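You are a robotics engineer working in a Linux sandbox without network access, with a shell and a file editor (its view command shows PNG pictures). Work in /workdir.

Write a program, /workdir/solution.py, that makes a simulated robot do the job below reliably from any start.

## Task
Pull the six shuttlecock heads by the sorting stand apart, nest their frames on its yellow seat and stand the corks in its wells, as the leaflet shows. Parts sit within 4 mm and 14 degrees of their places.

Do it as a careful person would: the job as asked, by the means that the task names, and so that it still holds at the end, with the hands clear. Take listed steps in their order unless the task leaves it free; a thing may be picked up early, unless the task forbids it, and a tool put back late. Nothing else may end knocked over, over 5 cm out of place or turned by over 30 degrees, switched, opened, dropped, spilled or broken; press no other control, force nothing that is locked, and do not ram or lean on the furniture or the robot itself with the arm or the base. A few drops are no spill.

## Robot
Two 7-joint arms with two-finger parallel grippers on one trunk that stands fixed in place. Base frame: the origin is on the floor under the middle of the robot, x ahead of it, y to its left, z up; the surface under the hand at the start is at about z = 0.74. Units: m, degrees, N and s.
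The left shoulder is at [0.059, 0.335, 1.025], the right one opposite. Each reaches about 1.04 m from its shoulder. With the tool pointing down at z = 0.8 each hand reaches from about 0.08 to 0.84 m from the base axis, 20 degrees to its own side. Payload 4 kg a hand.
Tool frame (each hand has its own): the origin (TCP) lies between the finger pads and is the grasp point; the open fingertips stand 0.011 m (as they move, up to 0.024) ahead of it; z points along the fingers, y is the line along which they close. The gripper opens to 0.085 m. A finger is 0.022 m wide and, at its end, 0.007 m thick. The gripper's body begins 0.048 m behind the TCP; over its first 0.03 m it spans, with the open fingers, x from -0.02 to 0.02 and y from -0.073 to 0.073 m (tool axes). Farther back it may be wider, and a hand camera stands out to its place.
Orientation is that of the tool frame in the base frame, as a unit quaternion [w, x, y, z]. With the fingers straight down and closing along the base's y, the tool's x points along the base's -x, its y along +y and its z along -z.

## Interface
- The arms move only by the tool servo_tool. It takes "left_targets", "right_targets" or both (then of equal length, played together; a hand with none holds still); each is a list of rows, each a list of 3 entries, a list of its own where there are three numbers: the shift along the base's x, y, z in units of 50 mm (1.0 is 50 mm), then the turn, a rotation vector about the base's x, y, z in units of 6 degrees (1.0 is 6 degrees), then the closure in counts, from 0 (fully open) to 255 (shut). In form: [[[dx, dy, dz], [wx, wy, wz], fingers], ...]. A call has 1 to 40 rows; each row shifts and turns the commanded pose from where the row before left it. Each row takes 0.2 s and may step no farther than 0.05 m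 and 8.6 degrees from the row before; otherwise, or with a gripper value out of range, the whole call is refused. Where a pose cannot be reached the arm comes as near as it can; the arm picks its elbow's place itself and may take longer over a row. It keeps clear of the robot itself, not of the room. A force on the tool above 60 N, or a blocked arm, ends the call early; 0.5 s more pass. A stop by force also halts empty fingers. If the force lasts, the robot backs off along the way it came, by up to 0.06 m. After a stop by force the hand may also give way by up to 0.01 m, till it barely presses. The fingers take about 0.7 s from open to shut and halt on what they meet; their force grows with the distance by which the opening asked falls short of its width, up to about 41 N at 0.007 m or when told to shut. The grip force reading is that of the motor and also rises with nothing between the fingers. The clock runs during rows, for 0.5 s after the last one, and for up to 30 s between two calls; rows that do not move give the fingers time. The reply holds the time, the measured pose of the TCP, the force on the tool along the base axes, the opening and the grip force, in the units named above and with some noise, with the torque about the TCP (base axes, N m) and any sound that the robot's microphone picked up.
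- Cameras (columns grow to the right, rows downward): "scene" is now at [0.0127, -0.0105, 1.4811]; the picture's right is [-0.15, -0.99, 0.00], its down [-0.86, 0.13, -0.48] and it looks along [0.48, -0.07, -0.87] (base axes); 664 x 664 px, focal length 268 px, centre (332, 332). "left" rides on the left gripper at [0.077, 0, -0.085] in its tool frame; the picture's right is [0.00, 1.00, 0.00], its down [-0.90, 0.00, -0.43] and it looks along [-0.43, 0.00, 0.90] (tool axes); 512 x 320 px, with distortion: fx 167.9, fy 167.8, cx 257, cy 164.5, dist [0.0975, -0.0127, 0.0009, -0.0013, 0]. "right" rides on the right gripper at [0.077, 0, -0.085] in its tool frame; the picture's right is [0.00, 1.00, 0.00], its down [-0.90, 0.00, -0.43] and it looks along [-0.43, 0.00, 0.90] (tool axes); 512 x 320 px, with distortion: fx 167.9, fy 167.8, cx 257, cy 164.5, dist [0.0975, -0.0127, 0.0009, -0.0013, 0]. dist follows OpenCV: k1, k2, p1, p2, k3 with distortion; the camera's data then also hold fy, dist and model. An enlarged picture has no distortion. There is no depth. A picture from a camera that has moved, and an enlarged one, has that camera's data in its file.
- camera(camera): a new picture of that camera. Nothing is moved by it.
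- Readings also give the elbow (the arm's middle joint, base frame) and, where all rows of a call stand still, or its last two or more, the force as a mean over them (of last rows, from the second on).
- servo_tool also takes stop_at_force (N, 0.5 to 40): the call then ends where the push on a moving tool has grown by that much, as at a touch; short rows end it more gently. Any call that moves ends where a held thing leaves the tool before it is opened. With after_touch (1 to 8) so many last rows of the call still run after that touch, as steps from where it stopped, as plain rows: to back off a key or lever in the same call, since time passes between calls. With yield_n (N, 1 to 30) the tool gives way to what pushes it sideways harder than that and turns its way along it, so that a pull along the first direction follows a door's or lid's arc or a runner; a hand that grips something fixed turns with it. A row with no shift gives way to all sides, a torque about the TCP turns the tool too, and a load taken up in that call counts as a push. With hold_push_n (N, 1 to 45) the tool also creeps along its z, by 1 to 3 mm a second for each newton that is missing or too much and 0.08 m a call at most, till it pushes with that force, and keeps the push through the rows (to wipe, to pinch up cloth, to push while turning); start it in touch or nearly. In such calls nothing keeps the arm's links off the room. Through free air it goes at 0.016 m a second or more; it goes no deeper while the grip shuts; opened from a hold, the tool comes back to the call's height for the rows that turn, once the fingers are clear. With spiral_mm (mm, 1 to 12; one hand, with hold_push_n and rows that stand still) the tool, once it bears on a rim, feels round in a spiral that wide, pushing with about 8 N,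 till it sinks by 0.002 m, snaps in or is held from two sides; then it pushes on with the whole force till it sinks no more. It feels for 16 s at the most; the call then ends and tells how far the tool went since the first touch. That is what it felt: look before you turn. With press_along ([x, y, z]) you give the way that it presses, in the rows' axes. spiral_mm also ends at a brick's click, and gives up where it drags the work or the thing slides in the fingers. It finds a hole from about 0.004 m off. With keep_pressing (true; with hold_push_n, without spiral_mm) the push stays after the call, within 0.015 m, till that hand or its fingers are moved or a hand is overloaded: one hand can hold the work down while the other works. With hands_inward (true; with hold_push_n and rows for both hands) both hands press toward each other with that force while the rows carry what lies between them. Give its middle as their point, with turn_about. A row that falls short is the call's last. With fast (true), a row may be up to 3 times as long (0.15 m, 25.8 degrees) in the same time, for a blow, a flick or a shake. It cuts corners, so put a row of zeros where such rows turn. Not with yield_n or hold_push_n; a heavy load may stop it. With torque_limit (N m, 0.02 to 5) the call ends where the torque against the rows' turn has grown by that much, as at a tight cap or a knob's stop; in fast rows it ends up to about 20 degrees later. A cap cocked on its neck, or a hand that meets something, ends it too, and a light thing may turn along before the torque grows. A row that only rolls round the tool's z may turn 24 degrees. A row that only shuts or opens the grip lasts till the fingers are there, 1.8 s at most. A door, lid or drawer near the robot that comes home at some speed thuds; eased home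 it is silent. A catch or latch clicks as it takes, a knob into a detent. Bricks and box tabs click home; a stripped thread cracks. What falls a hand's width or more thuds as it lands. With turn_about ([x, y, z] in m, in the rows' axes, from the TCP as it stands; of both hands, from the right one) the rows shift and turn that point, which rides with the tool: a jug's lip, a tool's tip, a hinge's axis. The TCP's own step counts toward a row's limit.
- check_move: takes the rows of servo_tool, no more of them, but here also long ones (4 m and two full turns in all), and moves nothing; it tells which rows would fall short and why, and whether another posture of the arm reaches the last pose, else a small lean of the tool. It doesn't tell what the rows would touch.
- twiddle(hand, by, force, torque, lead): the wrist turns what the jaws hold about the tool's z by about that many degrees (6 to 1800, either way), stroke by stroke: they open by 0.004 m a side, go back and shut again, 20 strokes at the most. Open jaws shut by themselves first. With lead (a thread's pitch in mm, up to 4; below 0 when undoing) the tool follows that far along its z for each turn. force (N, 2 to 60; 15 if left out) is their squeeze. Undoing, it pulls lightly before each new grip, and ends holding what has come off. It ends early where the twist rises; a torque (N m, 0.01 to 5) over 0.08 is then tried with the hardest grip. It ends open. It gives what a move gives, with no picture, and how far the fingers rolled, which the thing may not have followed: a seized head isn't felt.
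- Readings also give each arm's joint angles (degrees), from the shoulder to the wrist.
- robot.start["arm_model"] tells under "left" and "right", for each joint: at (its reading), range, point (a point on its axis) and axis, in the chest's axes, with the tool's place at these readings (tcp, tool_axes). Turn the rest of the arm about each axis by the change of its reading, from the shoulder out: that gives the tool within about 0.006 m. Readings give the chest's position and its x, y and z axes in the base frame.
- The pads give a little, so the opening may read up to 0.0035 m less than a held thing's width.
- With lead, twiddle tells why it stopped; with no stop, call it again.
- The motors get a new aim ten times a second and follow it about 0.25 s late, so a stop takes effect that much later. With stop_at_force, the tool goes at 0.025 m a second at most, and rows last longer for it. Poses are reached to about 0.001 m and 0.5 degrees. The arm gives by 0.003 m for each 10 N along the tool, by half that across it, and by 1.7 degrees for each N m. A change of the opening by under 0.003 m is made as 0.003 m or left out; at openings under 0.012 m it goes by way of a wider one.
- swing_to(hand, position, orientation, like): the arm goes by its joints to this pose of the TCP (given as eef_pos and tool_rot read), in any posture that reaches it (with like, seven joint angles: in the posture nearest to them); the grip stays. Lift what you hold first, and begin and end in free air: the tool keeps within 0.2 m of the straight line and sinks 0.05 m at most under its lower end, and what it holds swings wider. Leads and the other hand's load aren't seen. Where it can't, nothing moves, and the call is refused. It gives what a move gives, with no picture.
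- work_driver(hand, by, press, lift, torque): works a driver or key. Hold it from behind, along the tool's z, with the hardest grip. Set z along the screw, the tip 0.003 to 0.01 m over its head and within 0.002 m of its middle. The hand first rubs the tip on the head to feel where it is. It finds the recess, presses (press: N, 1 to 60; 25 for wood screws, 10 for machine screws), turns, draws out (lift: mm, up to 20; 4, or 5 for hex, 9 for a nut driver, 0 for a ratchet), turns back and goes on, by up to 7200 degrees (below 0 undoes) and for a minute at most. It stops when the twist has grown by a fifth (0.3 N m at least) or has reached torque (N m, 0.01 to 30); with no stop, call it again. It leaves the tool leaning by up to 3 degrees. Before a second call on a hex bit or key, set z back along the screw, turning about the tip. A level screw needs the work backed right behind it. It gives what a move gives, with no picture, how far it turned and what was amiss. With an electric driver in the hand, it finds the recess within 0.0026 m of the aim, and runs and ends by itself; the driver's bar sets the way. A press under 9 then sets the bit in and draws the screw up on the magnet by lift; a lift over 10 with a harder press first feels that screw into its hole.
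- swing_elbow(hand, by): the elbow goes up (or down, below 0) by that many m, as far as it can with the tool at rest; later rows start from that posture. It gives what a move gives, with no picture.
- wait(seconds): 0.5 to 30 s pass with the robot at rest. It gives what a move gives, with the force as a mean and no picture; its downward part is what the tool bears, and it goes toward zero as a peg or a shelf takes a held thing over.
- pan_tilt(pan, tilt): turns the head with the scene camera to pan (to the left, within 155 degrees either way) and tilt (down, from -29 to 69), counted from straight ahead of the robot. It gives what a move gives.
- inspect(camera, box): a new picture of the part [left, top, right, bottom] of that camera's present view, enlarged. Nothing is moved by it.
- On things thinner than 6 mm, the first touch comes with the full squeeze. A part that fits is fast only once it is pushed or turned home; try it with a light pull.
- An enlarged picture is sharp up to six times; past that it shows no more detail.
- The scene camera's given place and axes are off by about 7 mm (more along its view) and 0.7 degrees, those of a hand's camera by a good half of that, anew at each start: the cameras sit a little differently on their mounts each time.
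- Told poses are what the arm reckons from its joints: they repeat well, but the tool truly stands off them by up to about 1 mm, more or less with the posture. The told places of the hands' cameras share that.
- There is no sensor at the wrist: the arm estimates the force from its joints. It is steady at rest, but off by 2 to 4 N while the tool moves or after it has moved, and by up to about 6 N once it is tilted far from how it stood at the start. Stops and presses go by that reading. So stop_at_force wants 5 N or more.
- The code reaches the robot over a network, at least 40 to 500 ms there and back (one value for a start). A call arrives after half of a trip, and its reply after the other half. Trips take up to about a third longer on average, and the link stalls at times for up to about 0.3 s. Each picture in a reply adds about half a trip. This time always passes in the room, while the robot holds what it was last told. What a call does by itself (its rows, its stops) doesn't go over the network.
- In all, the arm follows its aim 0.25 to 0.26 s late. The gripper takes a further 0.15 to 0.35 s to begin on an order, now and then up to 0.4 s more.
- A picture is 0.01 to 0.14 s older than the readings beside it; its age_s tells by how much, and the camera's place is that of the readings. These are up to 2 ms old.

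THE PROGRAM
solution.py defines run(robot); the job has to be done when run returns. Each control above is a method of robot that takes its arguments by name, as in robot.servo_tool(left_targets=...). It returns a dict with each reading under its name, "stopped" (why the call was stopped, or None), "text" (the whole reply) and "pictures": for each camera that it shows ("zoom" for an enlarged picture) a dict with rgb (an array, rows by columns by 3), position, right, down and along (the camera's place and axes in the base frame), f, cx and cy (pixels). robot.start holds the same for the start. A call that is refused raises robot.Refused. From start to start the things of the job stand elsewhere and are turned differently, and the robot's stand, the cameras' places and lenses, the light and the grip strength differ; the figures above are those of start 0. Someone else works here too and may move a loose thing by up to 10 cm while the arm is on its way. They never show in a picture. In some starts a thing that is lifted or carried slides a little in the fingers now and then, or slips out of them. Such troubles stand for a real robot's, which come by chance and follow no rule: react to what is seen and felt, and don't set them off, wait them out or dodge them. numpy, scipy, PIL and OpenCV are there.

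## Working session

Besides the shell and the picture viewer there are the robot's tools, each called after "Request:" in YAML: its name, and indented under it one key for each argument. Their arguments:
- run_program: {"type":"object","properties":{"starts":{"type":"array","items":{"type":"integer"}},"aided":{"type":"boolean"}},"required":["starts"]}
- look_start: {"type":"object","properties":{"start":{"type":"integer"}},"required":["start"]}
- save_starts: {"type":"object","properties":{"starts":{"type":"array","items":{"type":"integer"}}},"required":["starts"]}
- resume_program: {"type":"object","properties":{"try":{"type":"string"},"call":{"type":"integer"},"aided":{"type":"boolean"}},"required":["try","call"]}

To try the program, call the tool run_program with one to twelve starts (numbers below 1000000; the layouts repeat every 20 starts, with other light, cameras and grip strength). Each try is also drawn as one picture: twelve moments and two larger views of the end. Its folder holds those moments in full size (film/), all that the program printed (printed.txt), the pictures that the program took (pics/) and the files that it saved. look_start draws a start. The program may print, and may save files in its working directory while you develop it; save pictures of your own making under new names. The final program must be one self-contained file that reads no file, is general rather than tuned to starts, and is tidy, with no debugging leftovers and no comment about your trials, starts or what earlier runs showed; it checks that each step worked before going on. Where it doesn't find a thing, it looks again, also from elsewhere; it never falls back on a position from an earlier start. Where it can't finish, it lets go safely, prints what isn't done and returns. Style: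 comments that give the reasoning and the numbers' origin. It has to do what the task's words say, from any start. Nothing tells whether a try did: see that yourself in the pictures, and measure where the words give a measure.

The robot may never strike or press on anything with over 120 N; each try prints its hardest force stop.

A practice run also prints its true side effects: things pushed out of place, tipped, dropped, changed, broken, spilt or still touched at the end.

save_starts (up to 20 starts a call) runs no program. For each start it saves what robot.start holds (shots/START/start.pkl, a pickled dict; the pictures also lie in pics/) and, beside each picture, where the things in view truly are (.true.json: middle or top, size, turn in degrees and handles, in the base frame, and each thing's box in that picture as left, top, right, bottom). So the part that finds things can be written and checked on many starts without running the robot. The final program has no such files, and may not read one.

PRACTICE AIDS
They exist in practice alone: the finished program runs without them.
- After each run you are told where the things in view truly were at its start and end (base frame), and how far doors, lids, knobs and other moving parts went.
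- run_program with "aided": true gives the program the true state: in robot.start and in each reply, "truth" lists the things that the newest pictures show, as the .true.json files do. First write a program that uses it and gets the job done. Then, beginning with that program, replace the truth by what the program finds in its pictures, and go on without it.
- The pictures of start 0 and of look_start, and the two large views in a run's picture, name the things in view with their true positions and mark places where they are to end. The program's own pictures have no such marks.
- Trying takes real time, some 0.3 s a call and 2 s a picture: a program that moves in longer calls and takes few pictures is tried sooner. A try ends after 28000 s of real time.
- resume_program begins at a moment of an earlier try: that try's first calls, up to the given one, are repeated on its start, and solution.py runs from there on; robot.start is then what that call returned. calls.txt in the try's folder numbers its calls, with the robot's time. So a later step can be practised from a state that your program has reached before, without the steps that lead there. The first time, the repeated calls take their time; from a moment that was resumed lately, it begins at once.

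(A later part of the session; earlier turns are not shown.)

Request:
run_program:
  starts: [0,13]
  aided: true

```text
start 0: the program ran to its end; ended at 58 s after 29 calls; force stops 0; side effects: used cork is still touched; picture: runs/012_start0/film.png
truly, at the start (base frame, m): used cork middle [0.43, 0.195, 0.753], turned -63.0 degrees; used frame middle [0.442, 0.171, 0.757], turned -63.0 degrees; used cork middle [0.321, 0.098, 0.753], turned 97.0 degrees; used frame middle [0.318, 0.124, 0.757], turned 97.0 degrees; used cork middle [0.338, 0.013, 0.753], turned -54.0 degrees; used frame middle [0.354, -0.008, 0.757], turned -54.0 degrees; used cork middle [0.256, -0.084, 0.753], turned -71.0 degrees; used frame middle [0.265, -0.109, 0.757], turned -71.0 degrees; used cork middle [0.327, -0.24, 0.753], turned 72.0 degrees; used frame middle [0.335, -0.215, 0.757], turned 72.0 degrees; used cork middle [0.516, -0.271, 0.753], turned -77.0 degrees; used frame middle [0.522, -0.297, 0.757], turned -77.0 degrees; setting cone middle [0.45, 0.375, 0.775], turned 90.0 degrees; leaflet middle [0.698, 0.0, 0.873], turned -74.0 degrees; setting cone middle [0.52, 0.415, 0.775], turned 90.0 degrees; setting cone middle [0.375, 0.375, 0.775], turned 90.0 degrees
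truly, at the end (base frame, m): used cork middle [0.43, 0.195, 0.753], turned -63.0 degrees; used frame middle [0.442, 0.171, 0.757], turned -63.0 degrees; used cork middle [0.321, 0.098, 0.753], turned 97.0 degrees; used frame middle [0.318, 0.124, 0.757], turned 97.0 degrees; used cork middle [0.338, 0.013, 0.753], turned -54.0 degrees; used frame middle [0.354, -0.008, 0.757], turned -54.0 degrees; used cork middle [0.256, -0.085, 0.753], turned -76.0 degrees; used frame middle [0.264, -0.109, 0.757], turned -76.0 degrees; used cork middle [0.327, -0.24, 0.753], turned 72.0 degrees; used frame middle [0.335, -0.215, 0.757], turned 72.0 degrees; used cork middle [0.516, -0.271, 0.753], turned -77.0 degrees; used frame middle [0.522, -0.297, 0.757], turned -77.0 degrees; setting cone middle [0.45, 0.45, 0.775], turned 90.0 degrees; setting cone middle [0.375, 0.45, 0.775], turned 90.0 degrees; setting cone middle [0.45, 0.375, 0.775], turned 90.0 degrees; setting cone middle [0.52, 0.415, 0.775], turned 90.0 degrees
t42 stand [469.6  22.3 748. ] 0.32 {'scene': (array([ 0.6, -1.4, -0.3]), array([  7.5,  -2. , -14. ])), 'left': (array([-0.7, -2.3,  3.7]), array([-4.1,  2.4,  0.4])), 'right': (array([-2.1, -0.3,  2.3]), array([-2.9,  0.2, -6.5]))}
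t42 SURVEY 1 h82:0.74 h82:0.74 h82:0.74 h82:0.55 h82:0.65 h82:0.92 nested 0 wells 0
  close right head m[261.6 -99.7 755.8] t81 h-71 q0.79 d [ 2.2  2.  -0.7] 6 TRUE e[-0.5  0.9  0.1] dt-1
  take right lean 20 w 0.0261 J[ 51  42 -21 118  38  45   8] P[ 39 -22  40  25]
Traceback (most recent call last):
  File "solution.py", line 1427, in run
    try: _run(robot)
         ~~~~^^^^^^^
  File "solution.py", line 1358, in run
    sorter.work()
    ~~~~~~~~~~~^^
  File "solution.py", line 1347, in work
    self.step()
    ~~~~~~~~~^^
  File "solution.py", line 1328, in step
    {"pull": self.pull_apart, "sort": self.sort}.get(purpose, self.park)(plan[0])
    ~~~~~~~~~~~~~~~~~~~~~~~~~~~~~~~~~~~~~~~~~~~~~~~~~~~~~~~~~~~~~~~~~~~~^^^^^^^^^
  File "solution.py", line 1218, in pull_apart
    self.hover(hand, tipped @ holding(self.held[hand], MEETING_TILT, yaw, np.zeros(3)))
                     ~~~~~~~^~~~~~~~~~~~~~~~~~~~~~~~~~~~~~~~~~~~~~~~~~~~~~~~~~~~~~~~~~
  File "solution.py", line 87, in __matmul__
    return other.at(self.R @ other.R, self.R @ other.p + self.p)
           ^^^^^^^^
AttributeError: 'NoneType' object has no attribute 'at'

cpu 4

start 13: the program ran to its end; ended at 47 s after 29 calls; force stops 0; side effects: none; picture: runs/012_start13/film.png
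truly, at the start (base frame, m): used cork middle [0.576, 0.311, 0.753], turned -65.0 degrees; used frame middle [0.587, 0.287, 0.757], turned -65.0 degrees; used cork middle [0.425, 0.236, 0.753], turned 48.0 degrees; used frame middle [0.443, 0.255, 0.757], turned 48.0 degrees; used cork middle [0.516, 0.175, 0.753], turned -68.0 degrees; used frame middle [0.526, 0.151, 0.757], turned -68.0 degrees; used cork middle [0.506, 0.049, 0.753], turned -124.0 degrees; used frame middle [0.492, 0.027, 0.757], turned -124.0 degrees; used cork middle [0.467, -0.084, 0.753], turned 22.0 degrees; used frame middle [0.491, -0.074, 0.757], turned 22.0 degrees; used cork middle [0.64, -0.071, 0.753], turned -14.0 degrees; used frame middle [0.666, -0.078, 0.757], turned -14.0 degrees; setting cone middle [0.6, 0.525, 0.775], turned 90.0 degrees; setting cone middle [0.525, 0.525, 0.775], turned 90.0 degrees; setting cone middle [0.67, 0.565, 0.775], turned 90.0 degrees; setting cone middle [0.6, 0.6, 0.775], turned 90.0 degrees
truly, at the end (base frame, m): used cork middle [0.576, 0.311, 0.753], turned -65.0 degrees; used frame middle [0.587, 0.287, 0.757], turned -65.0 degrees; used cork middle [0.425, 0.236, 0.753], turned 48.0 degrees; used frame middle [0.443, 0.255, 0.757], turned 48.0 degrees; used cork middle [0.516, 0.175, 0.753], turned -68.0 degrees; used frame middle [0.526, 0.151, 0.757], turned -68.0 degrees; used cork middle [0.506, 0.049, 0.753], turned -124.0 degrees; used frame middle [0.492, 0.027, 0.757], turned -124.0 degrees; used cork middle [0.467, -0.084, 0.753], turned 22.0 degrees; used frame middle [0.491, -0.074, 0.757], turned 22.0 degrees; used cork middle [0.64, -0.071, 0.753], turned -14.0 degrees; used frame middle [0.666, -0.078, 0.757], turned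 -14.0 degrees; red thumb nut middle [0.54, -0.45, 0.864], turned -90.0 degrees; wheel guard middle [0.54, -0.55, 0.86], turned -90.0 degrees; drive wheel middle [0.54, -0.509, 0.814], turned -90.0 degrees; drive wheel middle [0.54, -0.591, 0.814], turned -90.0 degrees
t40 stand [621.  172.8 748. ] -0.27 {'scene': (array([-3.8,  6.4, -6.9]), array([ 8.9, -7.1,  2.8])), 'left': (array([  0.7,   1. , -14.7]), array([-1.4, -0.8,  0.4])), 'right': (array([-6.5,  0.8,  4.6]), array([-0.5, -2.6,  7.6]))}
t40 SURVEY 1 h82:0.62 h82:0.74 h82:0.74 h82:0.74 c79:0.95 h82:0.52 h82:0.74 nested 0 wells 0
Trying again: no hand can get at the cork.
t40 SURVEY 2 h82:0.62 h82:0.74 h82:0.75 h82:0.74 c79:0.95 h82:0.52 h82:0.74 nested 0 wells 0
Trying again: no hand can get at the cork.
t40 SURVEY 3 h82:0.62 h82:0.74 h82:0.75 h82:0.74 c79:0.95 h82:0.51 h82:0.74 nested 0 wells 0
Trying again: no hand can get at the cork.
t40 SURVEY 4 h82:0.62 h82:0.74 h82:0.74 h82:0.74 c79:0.95 h82:0.52 h82:0.74 nested 0 wells 0
Trying again: no hand can get at the cork.
t40 SURVEY 5 h82:0.62 h82:0.75 h82:0.74 h82:0.74 c79:0.95 h82:0.51 h82:0.74 nested 0 wells 0
Trying again: no hand can get at the cork.
t40 SURVEY 6 h82:0.62 h82:0.74 h82:0.75 h82:0.74 c79:0.95 h82:0.51 h82:0.74 nested 0 wells 0
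Trying again: no hand can get at the cork.
t40 SURVEY 7 h82:0.62 h82:0.74 h82:0.75 h82:0.74 c79:0.95 h82:0.52 h82:0.74 nested 0 wells 0
Trying again: no hand can get at the cork.
cpu 6
```

```bash
cd /workdir/dev && cat build.sh && wc -l src/*.py debug.py && cat src/a_geometry.py
```

```text
#!/bin/bash
cd /workdir/dev
cat src/a_geometry.py src/b_vision.py src/c_robot.py src/d_job.py > final.py
if [ "$1" = final ]; then cp final.py ../solution.py; else cat final.py debug.py $1 > ../solution.py; fi
python -m pyflakes final.py 2>/dev/null; python -c "import ast;ast.parse(open('../solution.py').read())"; wc -l final.py
  175 src/a_geometry.py
  315 src/b_vision.py
  308 src/c_robot.py
  560 src/d_job.py
   71 debug.py
 1429 total
"""Pulls six shuttlecock heads apart and sorts their parts on the stand, in the leaflet's order.

1. Each head: one hand lifts it by the cork, the other pulls the frame off. Both parts are
   stood upright on free table.
2. The frames are nested, stem down, on the yellow seat.
3. The corks are stood, dome down, in the wells: back row first, then front row.

The next step is always chosen from a fresh look at the table, so a part that was moved or has
slipped is simply found again. Things are located by fitting their outlines to the pictures.
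Units are metres and degrees, except where a comment says mm.
"""
import itertools

import cv2
import numpy as np
from scipy.optimize import least_squares
from scipy.spatial.transform import Rotation

MM = 0.001
X, Y, UP = np.eye(3)
TABLE = 0.74                          # height of the work surface, from the task
COUNT = 6
SIDE = {"left": 1, "right": -1}       # sign of y on each hand's own side
OTHER = {"left": "right", "right": "left"}


class Setback(Exception):
    """A step did not work out; the hands are to be freed and the table looked at again."""


# --------------------------------------------------------------------------------- geometry

def unit(v):
    v = np.asarray(v, float)
    return v / np.maximum(np.linalg.norm(v, axis=-1, keepdims=True), 1e-12)


def dot(a, b):
    return np.einsum("...i,...i->...", a, b)


def wrap(angle):
    return (angle + 180) % 360 - 180


def angle_between(a, b):
    return np.degrees(np.arccos(np.clip(dot(unit(a), unit(b)), -1, 1)))


def bearing(v):
    return np.degrees(np.arctan2(v[1], v[0]))


def turned(vector):
    """Rotation matrix of a rotation vector in degrees (or one for each of many)."""
    return Rotation.from_rotvec(np.radians(vector)).as_matrix()


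def shortest_turn(a, b):
    """Rotation vector, in degrees, that takes direction a to direction b."""
    return unit(np.cross(a, b)) * angle_between(a, b)


def pointing_down(yaw, lean=0.0):
    """Tool axes with the fingers down; a positive lean raises the camera's side."""
    return turned(yaw * UP) @ np.diag([-1.0, 1, -1]) @ turned(lean * Y)


def lattice(radius, step, first=X, second=Y):
    """Offsets on a square lattice within a disc."""
    ticks = step * np.arange(-(radius // step), radius // step + 1)
    return np.array([a * first + b * second for a in ticks for b in ticks
                     if np.hypot(a, b) <= radius])


class Pose:
    """Axes R (as columns) and origin p."""

    def __init__(self, R, p):
        self.R, self.p = np.asarray(R, float), np.asarray(p, float)

    @property
    def axis(self):
        return self.R[:, 2]

    def __matmul__(self, other):
        return other.at(self.R @ other.R, self.R @ other.p + self.p)

    def at(self, R, p):
        return Pose(R, p)

    def inverse(self):
        return Pose(self.R.T, -self.R.T @ self.p)

    def shifted(self, by):
        return self.at(self.R, self.p + by)

    def raised_to(self, z):
        return self.shifted(max(z - self.p[2], 0) * UP)

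    def points(self, local):
        return np.asarray(local) @ self.R.T + self.p


# ------------------------------------------------------------------------------------ shapes
# Sizes in mm, measured on close-ups from the hand cameras. A part's origin is its foot (the tip
# of the dome or of the stem), and its z runs from there along its axis.

CORK_RADIUS, CORK_HEIGHT, DOME_CENTRE = 13.1, 23.0, 11.8
BAND_MIDDLE, BAND_WIDTH, TOP_RADIUS, HOLE_RADIUS = 20.3, 4.4, 11.2, 6.0
RING_RADIUS, RING_MIDDLE, RING_HEIGHT, RING_WALL = 19.05, 38.0, 4.0, 1.2
RIB_FROM, RIB_TO, RIB_WIDTH = (11.7, 6.0), (18.1, 36.0), 1.3       # ends as (radius, height)
DISC_RADIUS, DISC_MIDDLE, DISC_HEIGHT = 12.3, 6.6, 1.4
FRAME_FOOT_IN_HEAD = 18.0

# The stand's origin is the middle of the seat on the plate's top; its labels face -x.
PLATE_HEIGHT, PLATE = 8.0, (-55.7, 55.7, -190.0, 45.2)             # x from, to; y from, to
LABELS = ((-48.7, -37.3, -25.2, 25.2), (-54.5, -44.4, -140.6, -90.1))
SEAT_RADIUS, SEAT_HEIGHT = 16.8, 7.6
WELL_OUTSIDE, WELL_INSIDE, WELL_HEIGHT = 17.5, 13.9, 12.0
WELLS = [(x, y) for x in (24.0, -24.0) for y in (-67.2, -115.2, -163.2)]      # back row first
FIRST_FRAME_FOOT, NEST_PITCH = 3.0, 10.5

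# Profiles as (radius, height), for resting heights and for keeping clear of the parts.
CORK_PROFILE = [(CORK_RADIUS * np.sin(a), max(DOME_CENTRE - CORK_RADIUS * np.cos(a), 0))
                for a in np.radians(range(0, 91, 15))]
CORK_PROFILE += [(13.1, 15), (13.1, 19), (13.1, 23), (9, 23), (4, 23)]
FRAME_PROFILE = [(5.5, 0)] + [(12.3 + 0.23 * (h - 5), h) for h in range(5, 37, 4)]
FRAME_PROFILE += [(19.5, 36), (19.5, 40)]
PROFILE = {"cork": CORK_PROFILE, "frame": FRAME_PROFILE,
           "head": CORK_PROFILE + [(r, h + FRAME_FOOT_IN_HEAD) for r, h in FRAME_PROFILE]}
SKIN = {kind: MM * np.array([(r * np.cos(a), r * np.sin(a), h) for r, h in profile
                             for a in np.radians(range(0, 360, 12))])
        for kind, profile in PROFILE.items()}

# Tilts from upright in which the parts can rest on a level surface.
RESTS = {"head": (82, 180), "cork": (0, 38, 79, 180), "frame": (0, 76, 180)}


class Thing(Pose):
    """A head, cork, frame or the stand, with the share of its outline that was seen."""

    def __init__(self, kind, R, p, match=0.0):
        super().__init__(R, p)
        self.kind, self.match = kind, match

    def at(self, R, p):
        return Thing(self.kind, R, p, self.match)

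    @property
    def tilt(self):
        return angle_between(self.axis, UP)

    @property
    def rest(self):
        return min(RESTS[self.kind], key=lambda tilt: abs(tilt - self.tilt))

    @property
    def middle(self):
        return self.p + self.axis * SKIN[self.kind][-1, 2] / 2

    @property
    def skin(self):
        return self.points(SKIN[self.kind])

    def drop_to(self, spot):
        """The shift that puts the middle above this spot and the lowest point at its height."""
        return spot - np.append(self.middle[:2], self.skin[:, 2].min())


def resting(kind, tilt, heading, spot):
    part = Thing(kind, turned(heading * UP) @ turned(tilt * Y), np.zeros(3))
    return part.shifted(part.drop_to(spot))
```

```bash
cd /workdir/dev && cat src/b_vision.py
```

```text
# ---------------------------------------------------------------------------------- outlines

WHITE, BLUE, TAN, YELLOW, DARK = range(5)


def circle(radius, height, n, centre=(0, 0)):
    """Points, the stretch of line that each stands for, and outward directions."""
    a = 2 * np.pi * (np.arange(n) + 0.5) / n
    out = np.stack([np.cos(a), np.sin(a), 0 * a], 1)
    return out * radius + [*centre, height], np.cross(UP, out) * 2 * np.pi * radius / n, out


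def lines(a, b, n):
    """Points on the lines from a to b, and the stretch of line that each stands for."""
    t = ((np.arange(n) + 0.5) / n)[:, None]
    along = (b - a)[..., None, :]
    return a[..., None, :] + t * along, along / n + 0 * t


def corners(box):
    x0, x1, y0, y1 = box
    return np.array([[x0, y0, 0], [x1, y0, 0], [x1, y1, 0], [x0, y1, 0]])


class Outline:
    """The edges that a thing shows to an eye, for many poses of it at once.

    Each edge point has a `normal` across the line of sight, which leads out of a patch of its
    `colour`; the `length` in mm of visible edge that it stands for; and the `depth` to which
    that colour reaches inward. The shapes are drawn in their own axes in mm, n points a circle.
    """

    def __init__(self, kind, R, p, eye, n):
        self.eye, self.n, self.pieces = np.einsum("nji,nj->ni", R, eye - p)[:, None] / MM, n, []
        if kind == "stand":
            self.draw_stand()
        if kind in ("cork", "head"):
            self.draw_cork(bare=kind == "cork")
        if kind in ("frame", "head"):
            self.draw_frame(bare=kind == "frame")
        points, normal, length, colour, depth = (np.concatenate(x, 1) for x in zip(*self.pieces))
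        seen, to_base = length.max(0) > 0.05, R.transpose(0, 2, 1)
        self.points = MM * points[:, seen] @ to_base + p[:, None]
        self.normal = normal[:, seen] @ to_base
        self.length, self.colour, self.depth = length[:, seen], colour[0, seen], MM * depth[:, seen]

    def add(self, points, normal, length, colour, depth=9.0):
        zero = np.zeros(length.shape, int)
        self.pieces.append((points + 0 * normal, normal, length, colour + zero, depth + zero))

    def facing(self, points, direction):
        return dot(unit(self.eye - points), direction)

    def across(self, points, stretch):
        normal = np.cross(stretch, unit(points - self.eye))
        return unit(normal), np.linalg.norm(normal, axis=-1)

    def edge(self, points, stretch, out, colour, weight, depth=9.0):
        normal, length = self.across(points, stretch)
        self.add(points, normal * np.sign(dot(normal, out))[..., None], length * weight,
                 colour, depth)

    def strip(self, points, stretch, section, colour, weight):
        """Both edges of a thin bar whose cross-section is spanned by the given vectors."""
        normal, length = self.across(points, stretch)
        half = sum(np.abs(dot(normal, side)) for side in section) / 2
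        for way in (normal, -normal):
            self.add(points + half[..., None] * way, way, length * weight, colour, half)

    def draw_cork(self, bare):
        n, centre = self.n, DOME_CENTRE * UP
        view = unit(self.eye - centre)
        sideways = unit(np.cross(UP, view) + 1e-9 * X)
        # Lines of sight graze the dome, and the wall above it, a little on the eye's side.
        a = np.pi * (np.arange(n // 2)[:, None] + 0.5) / (n // 2)
        k = CORK_RADIUS / np.linalg.norm(self.eye - centre, axis=-1, keepdims=True)
        normal = (np.cos(a) * sideways - np.sin(a) * np.cross(view, sideways)) * np.sqrt(1 - k * k)
        normal = normal + k * view
        points = centre + CORK_RADIUS * normal
        on_dome = (points[..., 2] > 0.3) & (normal[..., 2] < 0)
        self.add(points, normal, on_dome * np.pi * CORK_RADIUS / (n // 2), WHITE)
        k = np.minimum(CORK_RADIUS / np.linalg.norm(self.eye[..., :2], axis=-1, keepdims=True), 1)
        for way in (sideways, -sideways):
            out = way * np.sqrt(1 - k * k) + k * np.cross(sideways, UP)
            wall = CORK_RADIUS * out[:, 0]
            self.edge(*lines(wall + centre, wall + (BAND_MIDDLE - BAND_WIDTH / 2) * UP, n // 12),
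                      out, WHITE, k[..., 0] < 1)
        points, stretch, out = circle(CORK_RADIUS, BAND_MIDDLE, n)
        self.strip(points, stretch, [BAND_WIDTH * UP], BLUE, self.facing(points, out) > 0.05)
        # Under a frame the top shows only from well above, and too pale to be tan.
        points, stretch, out = circle(CORK_RADIUS, CORK_HEIGHT, n)
        top = self.facing(points, UP) > (0.15 if bare else 0.6)
        self.edge(points, stretch, out, WHITE, top & (self.facing(points, out) < 0), depth=1.0)
        self.edge(*circle(HOLE_RADIUS, CORK_HEIGHT, n // 2), DARK, top[:, ::2])
        self.edge(*circle(TOP_RADIUS, CORK_HEIGHT, n), TAN, top & bare)

    def draw_frame(self, bare):
        foot = (0 if bare else FRAME_FOOT_IN_HEAD) * UP

        def in_sight(points):
            """Not in front of or behind the head's own cork, where white meets white."""
            miss = np.linalg.norm(np.cross(13 * UP - points, unit(points - self.eye)), axis=-1)
            return bare | (miss > CORK_RADIUS + 2)

        points, stretch, out = circle(RING_RADIUS, RING_MIDDLE + foot[2], self.n)
        self.strip(points, stretch, [RING_HEIGHT * UP, RING_WALL * out], WHITE, in_sight(points))
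        if self.n > 24:
            # The eight ribs are for the fine fit only; their lower third lies in a milky skirt.
            out = circle(1, 0, 8)[2]
            ribs = lines(*(out * r + h * UP + foot for r, h in (RIB_FROM, RIB_TO)), 9)
            points, stretch = (x[:, 3:].reshape(-1, 3) for x in ribs)
            self.strip(points, stretch, [RIB_WIDTH * self.across(points, stretch)[0]], WHITE,
                       0.6 * in_sight(points))
        if bare:
            points, stretch, out = circle(DISC_RADIUS, DISC_MIDDLE, self.n * 3 // 4)
            normal, length = self.across(points, stretch)
            normal = normal * np.sign(dot(normal, out))[..., None]
            self.add(points + normal * np.abs(normal[..., 2:]) * DISC_HEIGHT / 2, normal, length,
                     WHITE)

    def draw_stand(self):
        """Far edges stand against what lies behind them; faint ones get less weight."""
        n = self.n
        for height, way in ((SEAT_HEIGHT, -1), (0, 1)):
            points, stretch, out = circle(SEAT_RADIUS, height, n)
            self.edge(points, stretch, out, YELLOW, way * self.facing(points, out) > 0)
        for well in WELLS:
            points, stretch, out = circle(WELL_OUTSIDE, WELL_HEIGHT, n // 2, well)
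            self.edge(points, stretch, -out, BLUE, 0.5 * (self.facing(points, out) < -0.02))
            points, stretch, out = circle(WELL_INSIDE, WELL_HEIGHT, n // 2, well)
            self.edge(points, stretch, out, DARK, 0.5 * (self.facing(points, out) < -0.15))
        for box in (PLATE, *LABELS):
            sides = lines(corners(box), np.roll(corners(box), -1, 0), n // 3)
            points, stretch = (x.reshape(-1, 3) for x in sides)
            out = unit(np.cross(stretch, UP))
            if box is PLATE:
                self.edge(points, stretch, out, BLUE, 0.4 * (self.facing(points, out) < 0))
            else:
                self.edge(points, stretch, out, WHITE, 1, depth=0.8)    # margin round the print


# ---------------------------------------------------------------------------------- pictures

def camera_pose(shot):
    axes = np.stack([shot["right"], shot["down"], shot["along"]], 1)
    return Pose(Rotation.from_matrix(axes).as_matrix(), shot["position"])


class Picture:
    """A picture without distortion, and the fitting of things to it."""

    def __init__(self, shot, correction):
        self.rgb, self.f = shot["rgb"], shot["f"]
        self.camera = camera_pose(shot) @ correction
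        self.centre = np.array([shot["cx"], shot["cy"]]) - 0.5      # pixel middles are whole
        self.blurred = {}

    def project(self, points):
        q = (points - self.camera.p) @ self.camera.R
        return self.f * q[..., :2] / np.maximum(q[..., 2:], MM) + self.centre

    def at_height(self, pixel, z):
        ray = self.camera.R @ np.append((pixel - self.centre) / self.f, 1)
        return self.camera.p + ray * (z - self.camera.p[2]) / ray[2]

    def shows(self, points):
        pixels = self.project(points)
        return np.all((pixels >= 0) & (pixels <= np.array(self.rgb.shape[1::-1]) - 1), axis=-1)

    def pixel_size(self, point):
        return (point - self.camera.p) @ self.camera.axis / self.f

    def layers(self, blur):
        """How much of each colour there is, paired with the brightness to measure that by."""
        level = round(2 * np.log2(max(blur, 0.7)))
        if level not in self.blurred:
            r, g, b = cv2.split(cv2.GaussianBlur(np.float32(self.rgb), (0, 0), 2 ** (level / 2)))
            light = (r + g + b) / 3
            # White is weighed so that the green table counts as none, whether lit or in shadow.
            amounts = {WHITE: np.maximum(0.8 * np.minimum(r, b)
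                                         - 2.4 * np.maximum(g - (r + b) / 2, 0), 0),
                       BLUE: 1.5 * (b - np.maximum(r, (r + g) / 2)),
                       TAN: 2.5 * np.maximum(r - b, -10), YELLOW: (r + g) / 2 - b, DARK: -light}
            self.blurred[level] = {c: cv2.merge([x, light + 10]) for c, x in amounts.items()}
        return self.blurred[level]

    def step(self, inner, outer, colour, blur):
        """Fall of each point's colour from the inner to the outer place, per unit of light."""
        values = np.empty((2, inner[..., 0].size // len(colour), len(colour), 2), np.float32)
        for side, points in zip(values, (inner, outer)):
            pixels = np.float32(self.project(points)).reshape(side.shape)
            for c in np.unique(colour):
                side[:, colour == c] = cv2.remap(
                    self.layers(blur)[c], np.ascontiguousarray(pixels[:, colour == c]), None,
                    cv2.INTER_LINEAR, borderMode=cv2.BORDER_REPLICATE)
        fall = (values[0, ..., 0] - values[1, ..., 0]) / values[..., 1].sum(0)
        return fall.reshape(inner.shape[:-1])

    def evidence(self, things, shifts, gap, n):
        """Millimetres of edge found for each shift of each thing, and the millimetres sought."""
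        R, p = np.array([t.R for t in things]), np.array([t.p for t in things])
        edges = Outline(things[0].kind, R, p, self.camera.p, n)
        pixel = self.pixel_size(p.mean(0))
        gap = max(gap, 1.2 * pixel)
        inner = edges.points - edges.normal * np.minimum(edges.depth, gap)[..., None]
        outer = edges.points + edges.normal * gap
        shifts = shifts[:, None, None]
        fall = self.step(inner + shifts, outer + shifts, edges.colour, 0.6 * gap / pixel)
        # A fall of 0.12 is well above grain and shadows; a stronger one proves no more.
        return (np.tanh(fall / 0.12) * edges.length).sum(-1), edges.length.sum(-1)

    def best_of(self, things, shifts, gap, n=16):
        """The shifted thing with the highest score, and that score.

        Each mm of outline costs 0.35, so a head beats its own cork only if the frame is there.
        """
        found, sought = self.evidence(things, shifts, gap, n)
        score = found - 0.35 * sought
        i, j = np.unravel_index(np.argmax(score), score.shape)
        best = things[j].shifted(shifts[i])
        best.match = found[i, j] / sought[j]
        return best, score[i, j]

    def rate(self, thing):
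        return self.best_of([thing], np.zeros((1, 3)), 0.8 * MM, 48)

    def edge_offsets(self, thing, span):
        """For each edge point, how far along its normal the picture has the edge, and a weight."""
        edges = Outline(thing.kind, thing.R[None], thing.p[None], self.camera.p, 48)
        points, normal, depth = edges.points[0], edges.normal[0], edges.depth[0]
        pixel = self.pixel_size(thing.p)
        gap, s = max(span / 5, 1.2 * pixel), np.linspace(-span, span, 21)[:, None]
        fall = self.step(points + normal * (s - gap)[..., None],
                         points + normal * (s + gap)[..., None], edges.colour, 0.5 * gap / pixel)
        i = np.argmax((fall * np.exp(-0.5 * (s / span) ** 2))[1:-1], 0) + 1
        a, b, c = (fall[i + k, np.arange(len(i))] for k in (-1, 0, 1))
        peak = np.clip(0.5 * (a - c) / np.minimum(a - 2 * b + c, -1e-6), -1, 1)
        # A bar that is thinner than the gap looks about as wide as the gap.
        widening = 0.9 * np.maximum(gap - depth, 0) * (depth < 0.79 * MM)
        weight = edges.length[0] * np.tanh(np.maximum(b - 0.03, 0) / 0.12)
        return points, normal, s[i, 0] + peak * span / 10 - widening, weight

    def refine(self, thing, misfit=None):
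        """Draws the outline onto the nearest edges; returns the thing and its score.

        misfit(thing) tells, in standard deviations, how a pose breaks what is known besides.
        """
        def nudged(t, by):
            return t.at(Rotation.from_rotvec(by[3:]).as_matrix() @ t.R, t.p + by[:3])

        for turn, span in enumerate(MM * np.array([3, 2.5, 2, 1.5, 1.2, 0.8, 0.6])):
            if turn in (0, 2) and thing.kind in ("frame", "head"):
                spins = [thing.at(thing.R @ turned(a * UP), thing.p) for a in range(0, 45, 3)]
                thing = self.best_of(spins, np.zeros((1, 3)), 1.5 * MM, 32)[0]
            span = max(span, 2 * self.pixel_size(thing.p))
            points, normal, offset, weight = self.edge_offsets(thing, span)
            slope = np.hstack([normal, np.cross(points - thing.p, normal)])
            stiffness, pull = np.diag([0.01 ** -2] * 3 + [0.3 ** -2] * 3), np.zeros(6)  # damping
            if misfit:
                now = misfit(thing)
                change = np.array([misfit(nudged(thing, e)) - now for e in 1e-5 * np.eye(6)]) / 1e-5
                stiffness, pull = stiffness + change @ change.T, -change @ now
            move = np.zeros(6)
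            for scale in span * np.array([2, 1, 1, 1]) / 3:     # edges farther off fade out
                w = weight / (1 + ((offset - slope @ move) / scale) ** 2) ** 2 / (2 * scale) ** 2
                move = np.linalg.solve(stiffness + (slope.T * w) @ slope,
                                       pull + (slope.T * w) @ offset)
            thing = nudged(thing, move)
        return self.rate(thing)

    def find_part(self, spots):
        """The part that best fits at rest on one of these spots, and its score."""
        centre, guesses = spots.mean(0), []
        for kind, tilts in RESTS.items():
            for tilt in tilts:
                headings = range(0, 360, 15) if tilt % 180 else [0]
                things = [resting(kind, tilt, heading, centre) for heading in headings]
                guesses.append((*self.best_of(things, spots - centre, 2 * MM), tilt))
        guesses.sort(key=lambda guess: -guess[1])
        fits = [self.refine(thing, at_rest(tilt, thing.skin[:, 2].min()))
                for thing, _, tilt in guesses[:4]]
        return max(fits, key=lambda fit: fit[1])

    def find_stand(self):
        """Tries the stand in every heading on each yellow patch."""
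        r, g, b = cv2.split(cv2.GaussianBlur(np.float32(self.rgb), (0, 0), 1))
        yellow = (g - b > 0.35 * r) & (r > g) & (g > 0.6 * r) & (r > 60)
        _, _, boxes, centres = cv2.connectedComponentsWithStats(np.uint8(yellow))
        guesses = []
        for box, centre in zip(boxes[1:], centres[1:]):
            seat = self.at_height(centre, TABLE + (PLATE_HEIGHT + SEAT_HEIGHT) * MM)
            area = box[cv2.CC_STAT_AREA] * (self.pixel_size(seat) / MM) ** 2
            if 0.3 < area / (np.pi * SEAT_RADIUS ** 2) < 2.5:
                things = [Thing("stand", turned(a * UP), seat - SEAT_HEIGHT * MM * UP)
                          for a in range(0, 360, 2)]
                guesses.append(self.best_of(things, lattice(4.1 * MM, 2 * MM), 2.5 * MM, 24))
        if not guesses:
            return None
        # The cameras are mounted to within a degree, so the plate must look that level.
        stand, _ = self.refine(max(guesses, key=lambda guess: guess[1])[0],
                               lambda thing: thing.axis[:2] / np.radians(1))
        return stand if stand.match > 0.4 else None


def at_rest(tilt, height):
    """Misfit of a part that should rest in this tilt on a surface at this height."""
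    def misfit(part):
        if tilt % 180:
            lean = [(part.tilt - tilt) / 1.5]
        else:
            lean = part.axis[:2] / np.radians(1.5)
        return np.append(lean, (part.skin[:, 2].min() - height) / (0.4 * MM))
    return misfit
```

```bash
cd /workdir/dev && cat src/c_robot.py
```

```text
# ------------------------------------------------------------------------------------- robot

SHOULDER = {hand: np.array([0.059, side * 0.335, 1.025]) for hand, side in SIDE.items()}
UPPER_ARM, FOREARM, WRIST_TO_TCP = 0.421, 0.314, 0.310      # from robot.start["arm_model"]
HOME_JOINTS = [-21, 17, 0, 95, 0, 68, 0]                    # elbow up, over the home position
FULL_OPENING = 0.085
LEANS = (-48, 60)     # beyond these the camera, or the box opposite it, nears the table


def fingertip(width):
    """How far the tips stand ahead of the TCP: 11 mm when open, and they swing on 57 mm links."""
    return 0.011 + 0.057 * (np.sqrt(1 - (width / 0.114 - 0.094) ** 2) - 0.759)


def hand_skin(width, opening):
    """Points on a hand whose fingers move between this width and this opening."""
    inner, outer, tip = width / 2 / MM, opening / 2 / MM, fingertip(width) / MM
    # Boxes in mm as x from, to; y from, to (mirrored); z from, to; spacing of the points.
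    # They are measured on pictures of the hand; all but the fingers have 2 to 5 mm to spare.
    boxes = [(-11, 11, inner, outer + 7, tip - 7, tip, 4),
             (-11, 11, inner, outer + 13, -20, tip - 7, 6),
             (-22, 22, inner, outer + 37, -48, -20, 10),
             (-24, 24, 0, 75, -96, -48, 14), (-42, 42, 0, 42, -134, -96, 14),
             (-58, -24, 0, 24, -125, -80, 12), (42, 106, 0, 20, -134, -80, 12),
             (-60, 88, 0, 60, -320, -134, 30)]
    points = []
    for *limits, spacing in boxes:
        ticks = [np.linspace(a, b, int((b - a) / spacing) + 2)
                 for a, b in zip(limits[::2], limits[1::2])]
        grid = np.stack(np.meshgrid(*ticks), -1).reshape(-1, 3)
        points.append(grid[np.any((grid == limits[::2]) | (grid == limits[1::2]), axis=1)])
    points = np.vstack(points) * MM
    return np.vstack([points, points * [1, -1, 1]])


def attitude(tool):
    """The tool's lean, as a rotation vector from straight down, and its yaw before that lean."""
    lean = shortest_turn(-UP, tool.axis)
    return lean, bearing(-turned(-lean) @ tool.R[:, 0])


def shoulder_to_wrist(hand, tool):
    return tool.p - WRIST_TO_TCP * tool.axis - SHOULDER[hand]


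def posture(hand, tool):
    """The arm's stretch and its wrist's three angles (swing, bend, twist) with the elbow up.

    All three are zero where the tool continues the forearm, with the camera on top.
    """
    span = shoulder_to_wrist(hand, tool)
    stretch, along = np.linalg.norm(span), unit(span)
    foot = np.clip((UPPER_ARM ** 2 - FOREARM ** 2 + stretch ** 2) / (2 * stretch), 0, UPPER_ARM)
    elbow = foot * along + np.sqrt(UPPER_ARM ** 2 - foot ** 2) * unit(UP - along * along[2])
    forearm, elbow_axis = unit(span - elbow), unit(np.cross(UP, along))
    hinge = unit(np.cross(forearm, tool.axis))
    swing = bearing([hinge @ elbow_axis, np.cross(elbow_axis, hinge) @ forearm])
    twist = bearing([-hinge @ tool.R[:, 1], hinge @ tool.R[:, 0]])
    return stretch, swing, angle_between(forearm, tool.axis), twist


def strain(hand, tool):
    """How near a pose is to the arm's limits: under 1 is easy, infinite is out of bounds.

    The bounds are the elbow's and the wrist's ranges less a margin. A wrist that is nearly
    straight or swung far round may flip over, and then runs into its stops.
    """
    stretch, swing, bend, twist = posture(hand, tool)
    if not (0.28 < stretch < 0.71 and abs(swing) < 70 and 20 < bend < 112):
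        return np.inf
    return np.sum(np.array([(stretch - 0.5) / 0.18, swing / 55, (bend - 68) / 40, twist / 160]) ** 4)


class Rig:
    """The robot's arms and cameras, in terms of poses and pictures."""

    def __init__(self, robot):
        self.robot, self.reading = robot, robot.start
        self.opening = dict.fromkeys(SIDE, FULL_OPENING)
        self.lens = dict(robot.start["pictures"])
        self.mount = {hand: self.pose(hand).inverse() @ camera_pose(self.lens[hand])
                      for hand in SIDE}
        self.correction = dict.fromkeys(self.lens, Pose(np.eye(3), np.zeros(3)))

    def pose(self, hand):
        w, x, y, z = self.reading[hand + "_tool_rot"]
        return Pose(Rotation.from_quat([x, y, z, w]).as_matrix(), self.reading[hand + "_eef_pos"])

    def width(self, hand):
        return self.reading[hand + "_gripper_width"]

    def turn_head(self, pan, tilt):
        self.reading = self.robot.pan_tilt(pan=pan, tilt=tilt)
        self.lens["scene"] = self.robot.camera(camera="scene")["pictures"]["scene"]
        return Picture(self.lens["scene"], self.correction["scene"])

    def box_around(self, camera, points):
        """The part of a camera's view that holds these points."""
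        lens = self.lens[camera]
        place = self.pose(camera) @ self.mount[camera] if camera in SIDE else camera_pose(lens)
        q = (place @ self.correction[camera]).inverse().points(points)
        xy = q[:, :2] / np.maximum(q[:, 2:], 0.02)
        r2, (k1, k2) = np.minimum(dot(xy, xy), 3)[:, None], lens.get("dist", (0, 0))[:2]
        pixels = lens["f"] * xy * (1 + k1 * r2 + k2 * r2 * r2) + [lens["cx"], lens["cy"]]
        size = np.array(lens["rgb"].shape[1::-1])
        low = np.clip(pixels.min(0), 0, size - 20)
        return [int(v) for v in (*low, *np.clip(pixels.max(0), low + 20, size))]

    def look(self, camera, centre, radius):
        """An enlarged picture of the ball with this centre and radius."""
        return self.look_over(camera, centre + radius * np.vstack([np.eye(3), -np.eye(3)]))

    def look_over(self, camera, points):
        reply = self.robot.inspect(camera=camera, box=self.box_around(camera, points))
        return Picture(reply["pictures"]["zoom"], self.correction[camera])

    def sweep(self, hand, start, goal, step=0.04, turn=8.0):
        """Poses on the straight way from start to goal, turning the way the last joint can."""
        (lean, yaw), (goal_lean, goal_yaw) = attitude(start), attitude(goal)
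        wound = posture(hand, start)[3]
        joint = self.reading[hand + "_joint angles"][6] * -SIDE[hand]
        if abs(wound) > 130 and wound * joint < 0:      # past half a turn: the joint tells
            wound -= 360 * np.sign(wound)
        by = wrap(goal_yaw - yaw)
        wound += by - wrap(bearing(shoulder_to_wrist(hand, goal))
                           - bearing(shoulder_to_wrist(hand, start)))
        wound += wrap(posture(hand, goal)[3] - wound)
        if abs(wound) > 185 and abs(by) + np.linalg.norm(goal.p - start.p) / 0.005 > 20:
            by -= 360 * np.sign(wound)
        n = int(max(np.linalg.norm(goal.p - start.p) / step,
                    (abs(by) + np.linalg.norm(goal_lean - lean)) / turn)) + 1
        return [Pose(turned(lean + t * (goal_lean - lean)) @ pointing_down(yaw + t * by),
                     start.p + t * (goal.p - start.p)) for t in np.arange(1, n + 1) / n]

    def through(self, hand, route, **pace):
        """Poses along a route, with a pause at each corner so that it is not cut."""
        poses, here = [], self.pose(hand)
        for goal in route:
            poses += poses[-1:] + self.sweep(hand, here, goal, **pace)
            here = goal
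        return poses

    def rows(self, hand, poses):
        # Counting from the measured pose each time takes out what the arm fell short by.
        fingers = 255 * (1 - self.opening[hand] / FULL_OPENING)
        return [[((b.p - a.p) / 0.05).tolist(),
                 (np.degrees(Rotation.from_matrix(b.R @ a.R.T).as_rotvec()) / 6).tolist(), fingers]
                for a, b in zip([self.pose(hand)] + poses, poses)]

    def can_follow(self, hand, route):
        rows = self.rows(hand, self.through(hand, route, step=0.1, turn=20))
        return "fall short" not in self.robot.check_move(**{hand + "_targets": rows})["text"]

    def play(self, hand, poses, **options):
        """Runs through the poses; returns why it was stopped, or None."""
        rows = self.rows(hand, poses)
        for first in range(0, len(rows), 40):
            self.reading = self.robot.servo_tool(**{hand + "_targets": rows[first:first + 40]},
                                                 **options)
            if self.reading["stopped"]:
                return self.reading["stopped"]
        return None

    def move(self, hand, route, **pace):
        """Follows a route through free air and makes sure of having arrived."""
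        for legs in (route, route[-1:]):
            stopped = self.play(hand, self.through(hand, legs, **pace))
            if stopped:
                raise Setback(f"the {hand} hand was stopped: {stopped}")
            error = route[-1].inverse() @ self.pose(hand)
            if np.linalg.norm(error.p) < 4 * MM and np.trace(error.R) > 2.997:      # 3 degrees
                return
        raise Setback(f"the {hand} hand fell short of its pose")

    def feel(self, hand, goal, way, force, slow=0.01):
        """Comes to the goal along `way`, the last `slow` metres at 10 mm/s; True if it touched.

        The force is only estimated from the joints, so a stop counts as a touch only if a
        second attempt gets no farther.
        """
        stops = []
        while len(stops) < 2 or (stops[-1] - stops[-2]) @ way > 1.5 * MM:
            lined_up = goal.shifted(-way * min(slow, (goal.p - self.pose(hand).p) @ way))
            poses = self.sweep(hand, self.pose(hand), lined_up, step=0.005)
            poses += self.sweep(hand, lined_up, goal, step=0.002)
            stopped = self.play(hand, poses, stop_at_force=force)
            if not stopped:
                return False
            if "left the tool" in stopped:
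                raise Setback(f"the {hand} hand lost its part")
            stops.append(self.pose(hand).p)
        return True

    def untangle(self, hand, pose):
        """Brings a wrist that has flipped over back, by the joints, at a pose in free air."""
        joints = self.reading[hand + "_joint angles"]
        if abs(joints[4]) > 80 or joints[5] < 0:
            x, y, z, w = Rotation.from_matrix(pose.R).as_quat()
            self.reading = self.robot.swing_to(hand=hand, position=pose.p.tolist(),
                                               orientation=[w, x, y, z], like=HOME_JOINTS)

    def set_fingers(self, hand, opening):
        self.opening[hand] = opening
        self.play(hand, [self.pose(hand)] * 2)


# ------------------------------------------------------------------------------------- table

def disc(radius):
    size = 2 * int(round(radius / Table.CELL)) + 1
    return cv2.getStructuringElement(cv2.MORPH_ELLIPSE, (size, size))


def grown(mask, radius):
    return cv2.dilate(np.uint8(mask), disc(radius)) > 0


def opened(mask, radius):
    """What is left of a mask without the parts that a disc of this radius does not fit into."""
    return cv2.morphologyEx(np.uint8(mask), cv2.MORPH_OPEN, disc(radius)) > 0


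def distance_within(mask):
    return cv2.distanceTransform(np.uint8(np.pad(mask, 1)), cv2.DIST_L2, 5)[1:-1, 1:-1] * Table.CELL


class Table:
    """A map of the table from the scene camera: what is free, and how high the rest stands."""

    CELL = 0.002
    LEVEL = TABLE + 0.013       # mapped at the height of a lying part's axis
    CELLS = np.stack(np.meshgrid(np.arange(0.1, 1.0, CELL), np.arange(-0.75, 0.75, CELL), LEVEL,
                                 indexing="ij"), -1)[:, :, 0]
    CLUTTER = 0.08              # taken for anything unknown; the cones are the tallest, 0.07
    LEAFLET_SLOPE, LEAFLET_HEIGHT = np.tan(np.radians(63)), 0.28        # it leans back by 30 degrees

    def __init__(self, picture, stand):
        self.picture, self.stand = picture, stand
        rgb = cv2.remap(cv2.GaussianBlur(np.float32(picture.rgb), (0, 0), 0.7),
                        np.float32(picture.project(self.CELLS)), None, cv2.INTER_LINEAR)
        light = rgb.mean(-1) + 10
        greenness = (rgb[..., 1] - rgb[..., ::2].max(-1)) / light
        self.green = greenness > 0.5 * np.median(greenness[greenness > 0.08])
        _, labels, boxes, _ = cv2.connectedComponentsWithStats(np.uint8(opened(self.green, 0.01)))
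        self.top = self.hull(np.argwhere(labels == 1 + np.argmax(boxes[1:, cv2.CC_STAT_AREA])))
        plate = stand.points(MM * corners(PLATE))
        self.plate = self.hull(self.index(plate))
        rims = stand.points(MM * np.vstack([circle(WELL_OUTSIDE, WELL_HEIGHT, 12, well)[0]
                                            for well in WELLS]))
        self.busy = self.top & ~self.green & ~self.shadow(
            np.vstack([plate, plate - PLATE_HEIGHT * MM * UP, rims]))
        pale = (np.ptp(rgb, axis=-1) < 0.22 * light) & (light > 0.8 * np.median(light[self.green]))
        # No part is as much as 50 mm across and solid.
        bulky = grown(opened(~self.green & ~self.plate, 0.025), 0.006)
        # Leaflets are pale, and so tall that they hide the table far behind the stand.
        _, labels = cv2.connectedComponents(np.uint8(self.busy & bulky))
        tall = np.isin(labels, labels[self.CELLS[..., 0] > stand.p[0] + 0.25]) & (labels > 0)
        self.paper = opened(tall & pale, 0.006)
        self.pale = self.busy & ~bulky & pale & (distance_within(self.top) > 0.006)
        self.fixed = self.free = None

    def index(self, points):
        cells = np.rint((points[..., :2] - self.CELLS[0, 0, :2]) / self.CELL).astype(int)
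        return np.clip(cells, 0, np.array(self.CELLS.shape[:2]) - 1)

    def value(self, layer, points):
        cells = self.index(points)
        return layer[cells[..., 0], cells[..., 1]]

    def hull(self, cells):
        mask = np.zeros(self.CELLS.shape[:2], np.uint8)
        return cv2.fillConvexPoly(mask, cv2.convexHull(np.int32(cells[:, ::-1])), 1) > 0

    def shadow(self, points):
        """The cells that these points hide from the camera, with 4 mm for blur."""
        eye = self.picture.camera.p
        cast = eye + (points - eye) * (self.LEVEL - eye[2]) / (points[:, 2:] - eye[2])
        return grown(self.hull(self.index(cast)), 0.004)

    def explain(self, part):
        hidden = self.shadow(part.skin)
        self.busy &= ~hidden
        self.pale &= ~hidden

    def settle(self):
        """Takes all that is still unexplained for an obstacle."""
        clutter = grown(opened(self.busy, 0.004), 0.005)
        behind = np.cumsum(np.maximum.accumulate(self.paper, axis=0), axis=0) * self.CELL
        ramp = np.minimum(behind * self.LEAFLET_SLOPE, self.LEAFLET_HEIGHT)
        # A leaflet that stands askew also leans sideways, by up to 40 mm at its top.
        ramp = cv2.dilate(np.float32(ramp), np.ones((3, 21), np.uint8))
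        local = self.stand.inverse().points(self.CELLS)[..., :2] / MM
        stand = grown(self.plate, 0.002) * PLATE_HEIGHT
        for centre, radius, height in [((0, 0), SEAT_RADIUS, SEAT_HEIGHT),
                                       *((well, WELL_OUTSIDE, WELL_HEIGHT) for well in WELLS)]:
            stand[np.linalg.norm(local - centre, axis=-1) < radius + 2] = PLATE_HEIGHT + height
        unseen = ~self.picture.shows(self.CELLS)
        self.fixed = TABLE + np.maximum.reduce([ramp, (clutter | unseen) * self.CLUTTER, stand * MM])
        self.free = self.top & (self.fixed == TABLE)

    def heights(self, parts):
        """Height of everything in each cell, with 3 mm to spare around these parts."""
        tops = np.zeros(self.fixed.shape, np.float32)
        for part in parts:
            np.maximum.at(tops, tuple(self.index(part.skin).T), part.skin[:, 2])
        return np.maximum(self.fixed, cv2.dilate(tops, disc(0.004)))
```

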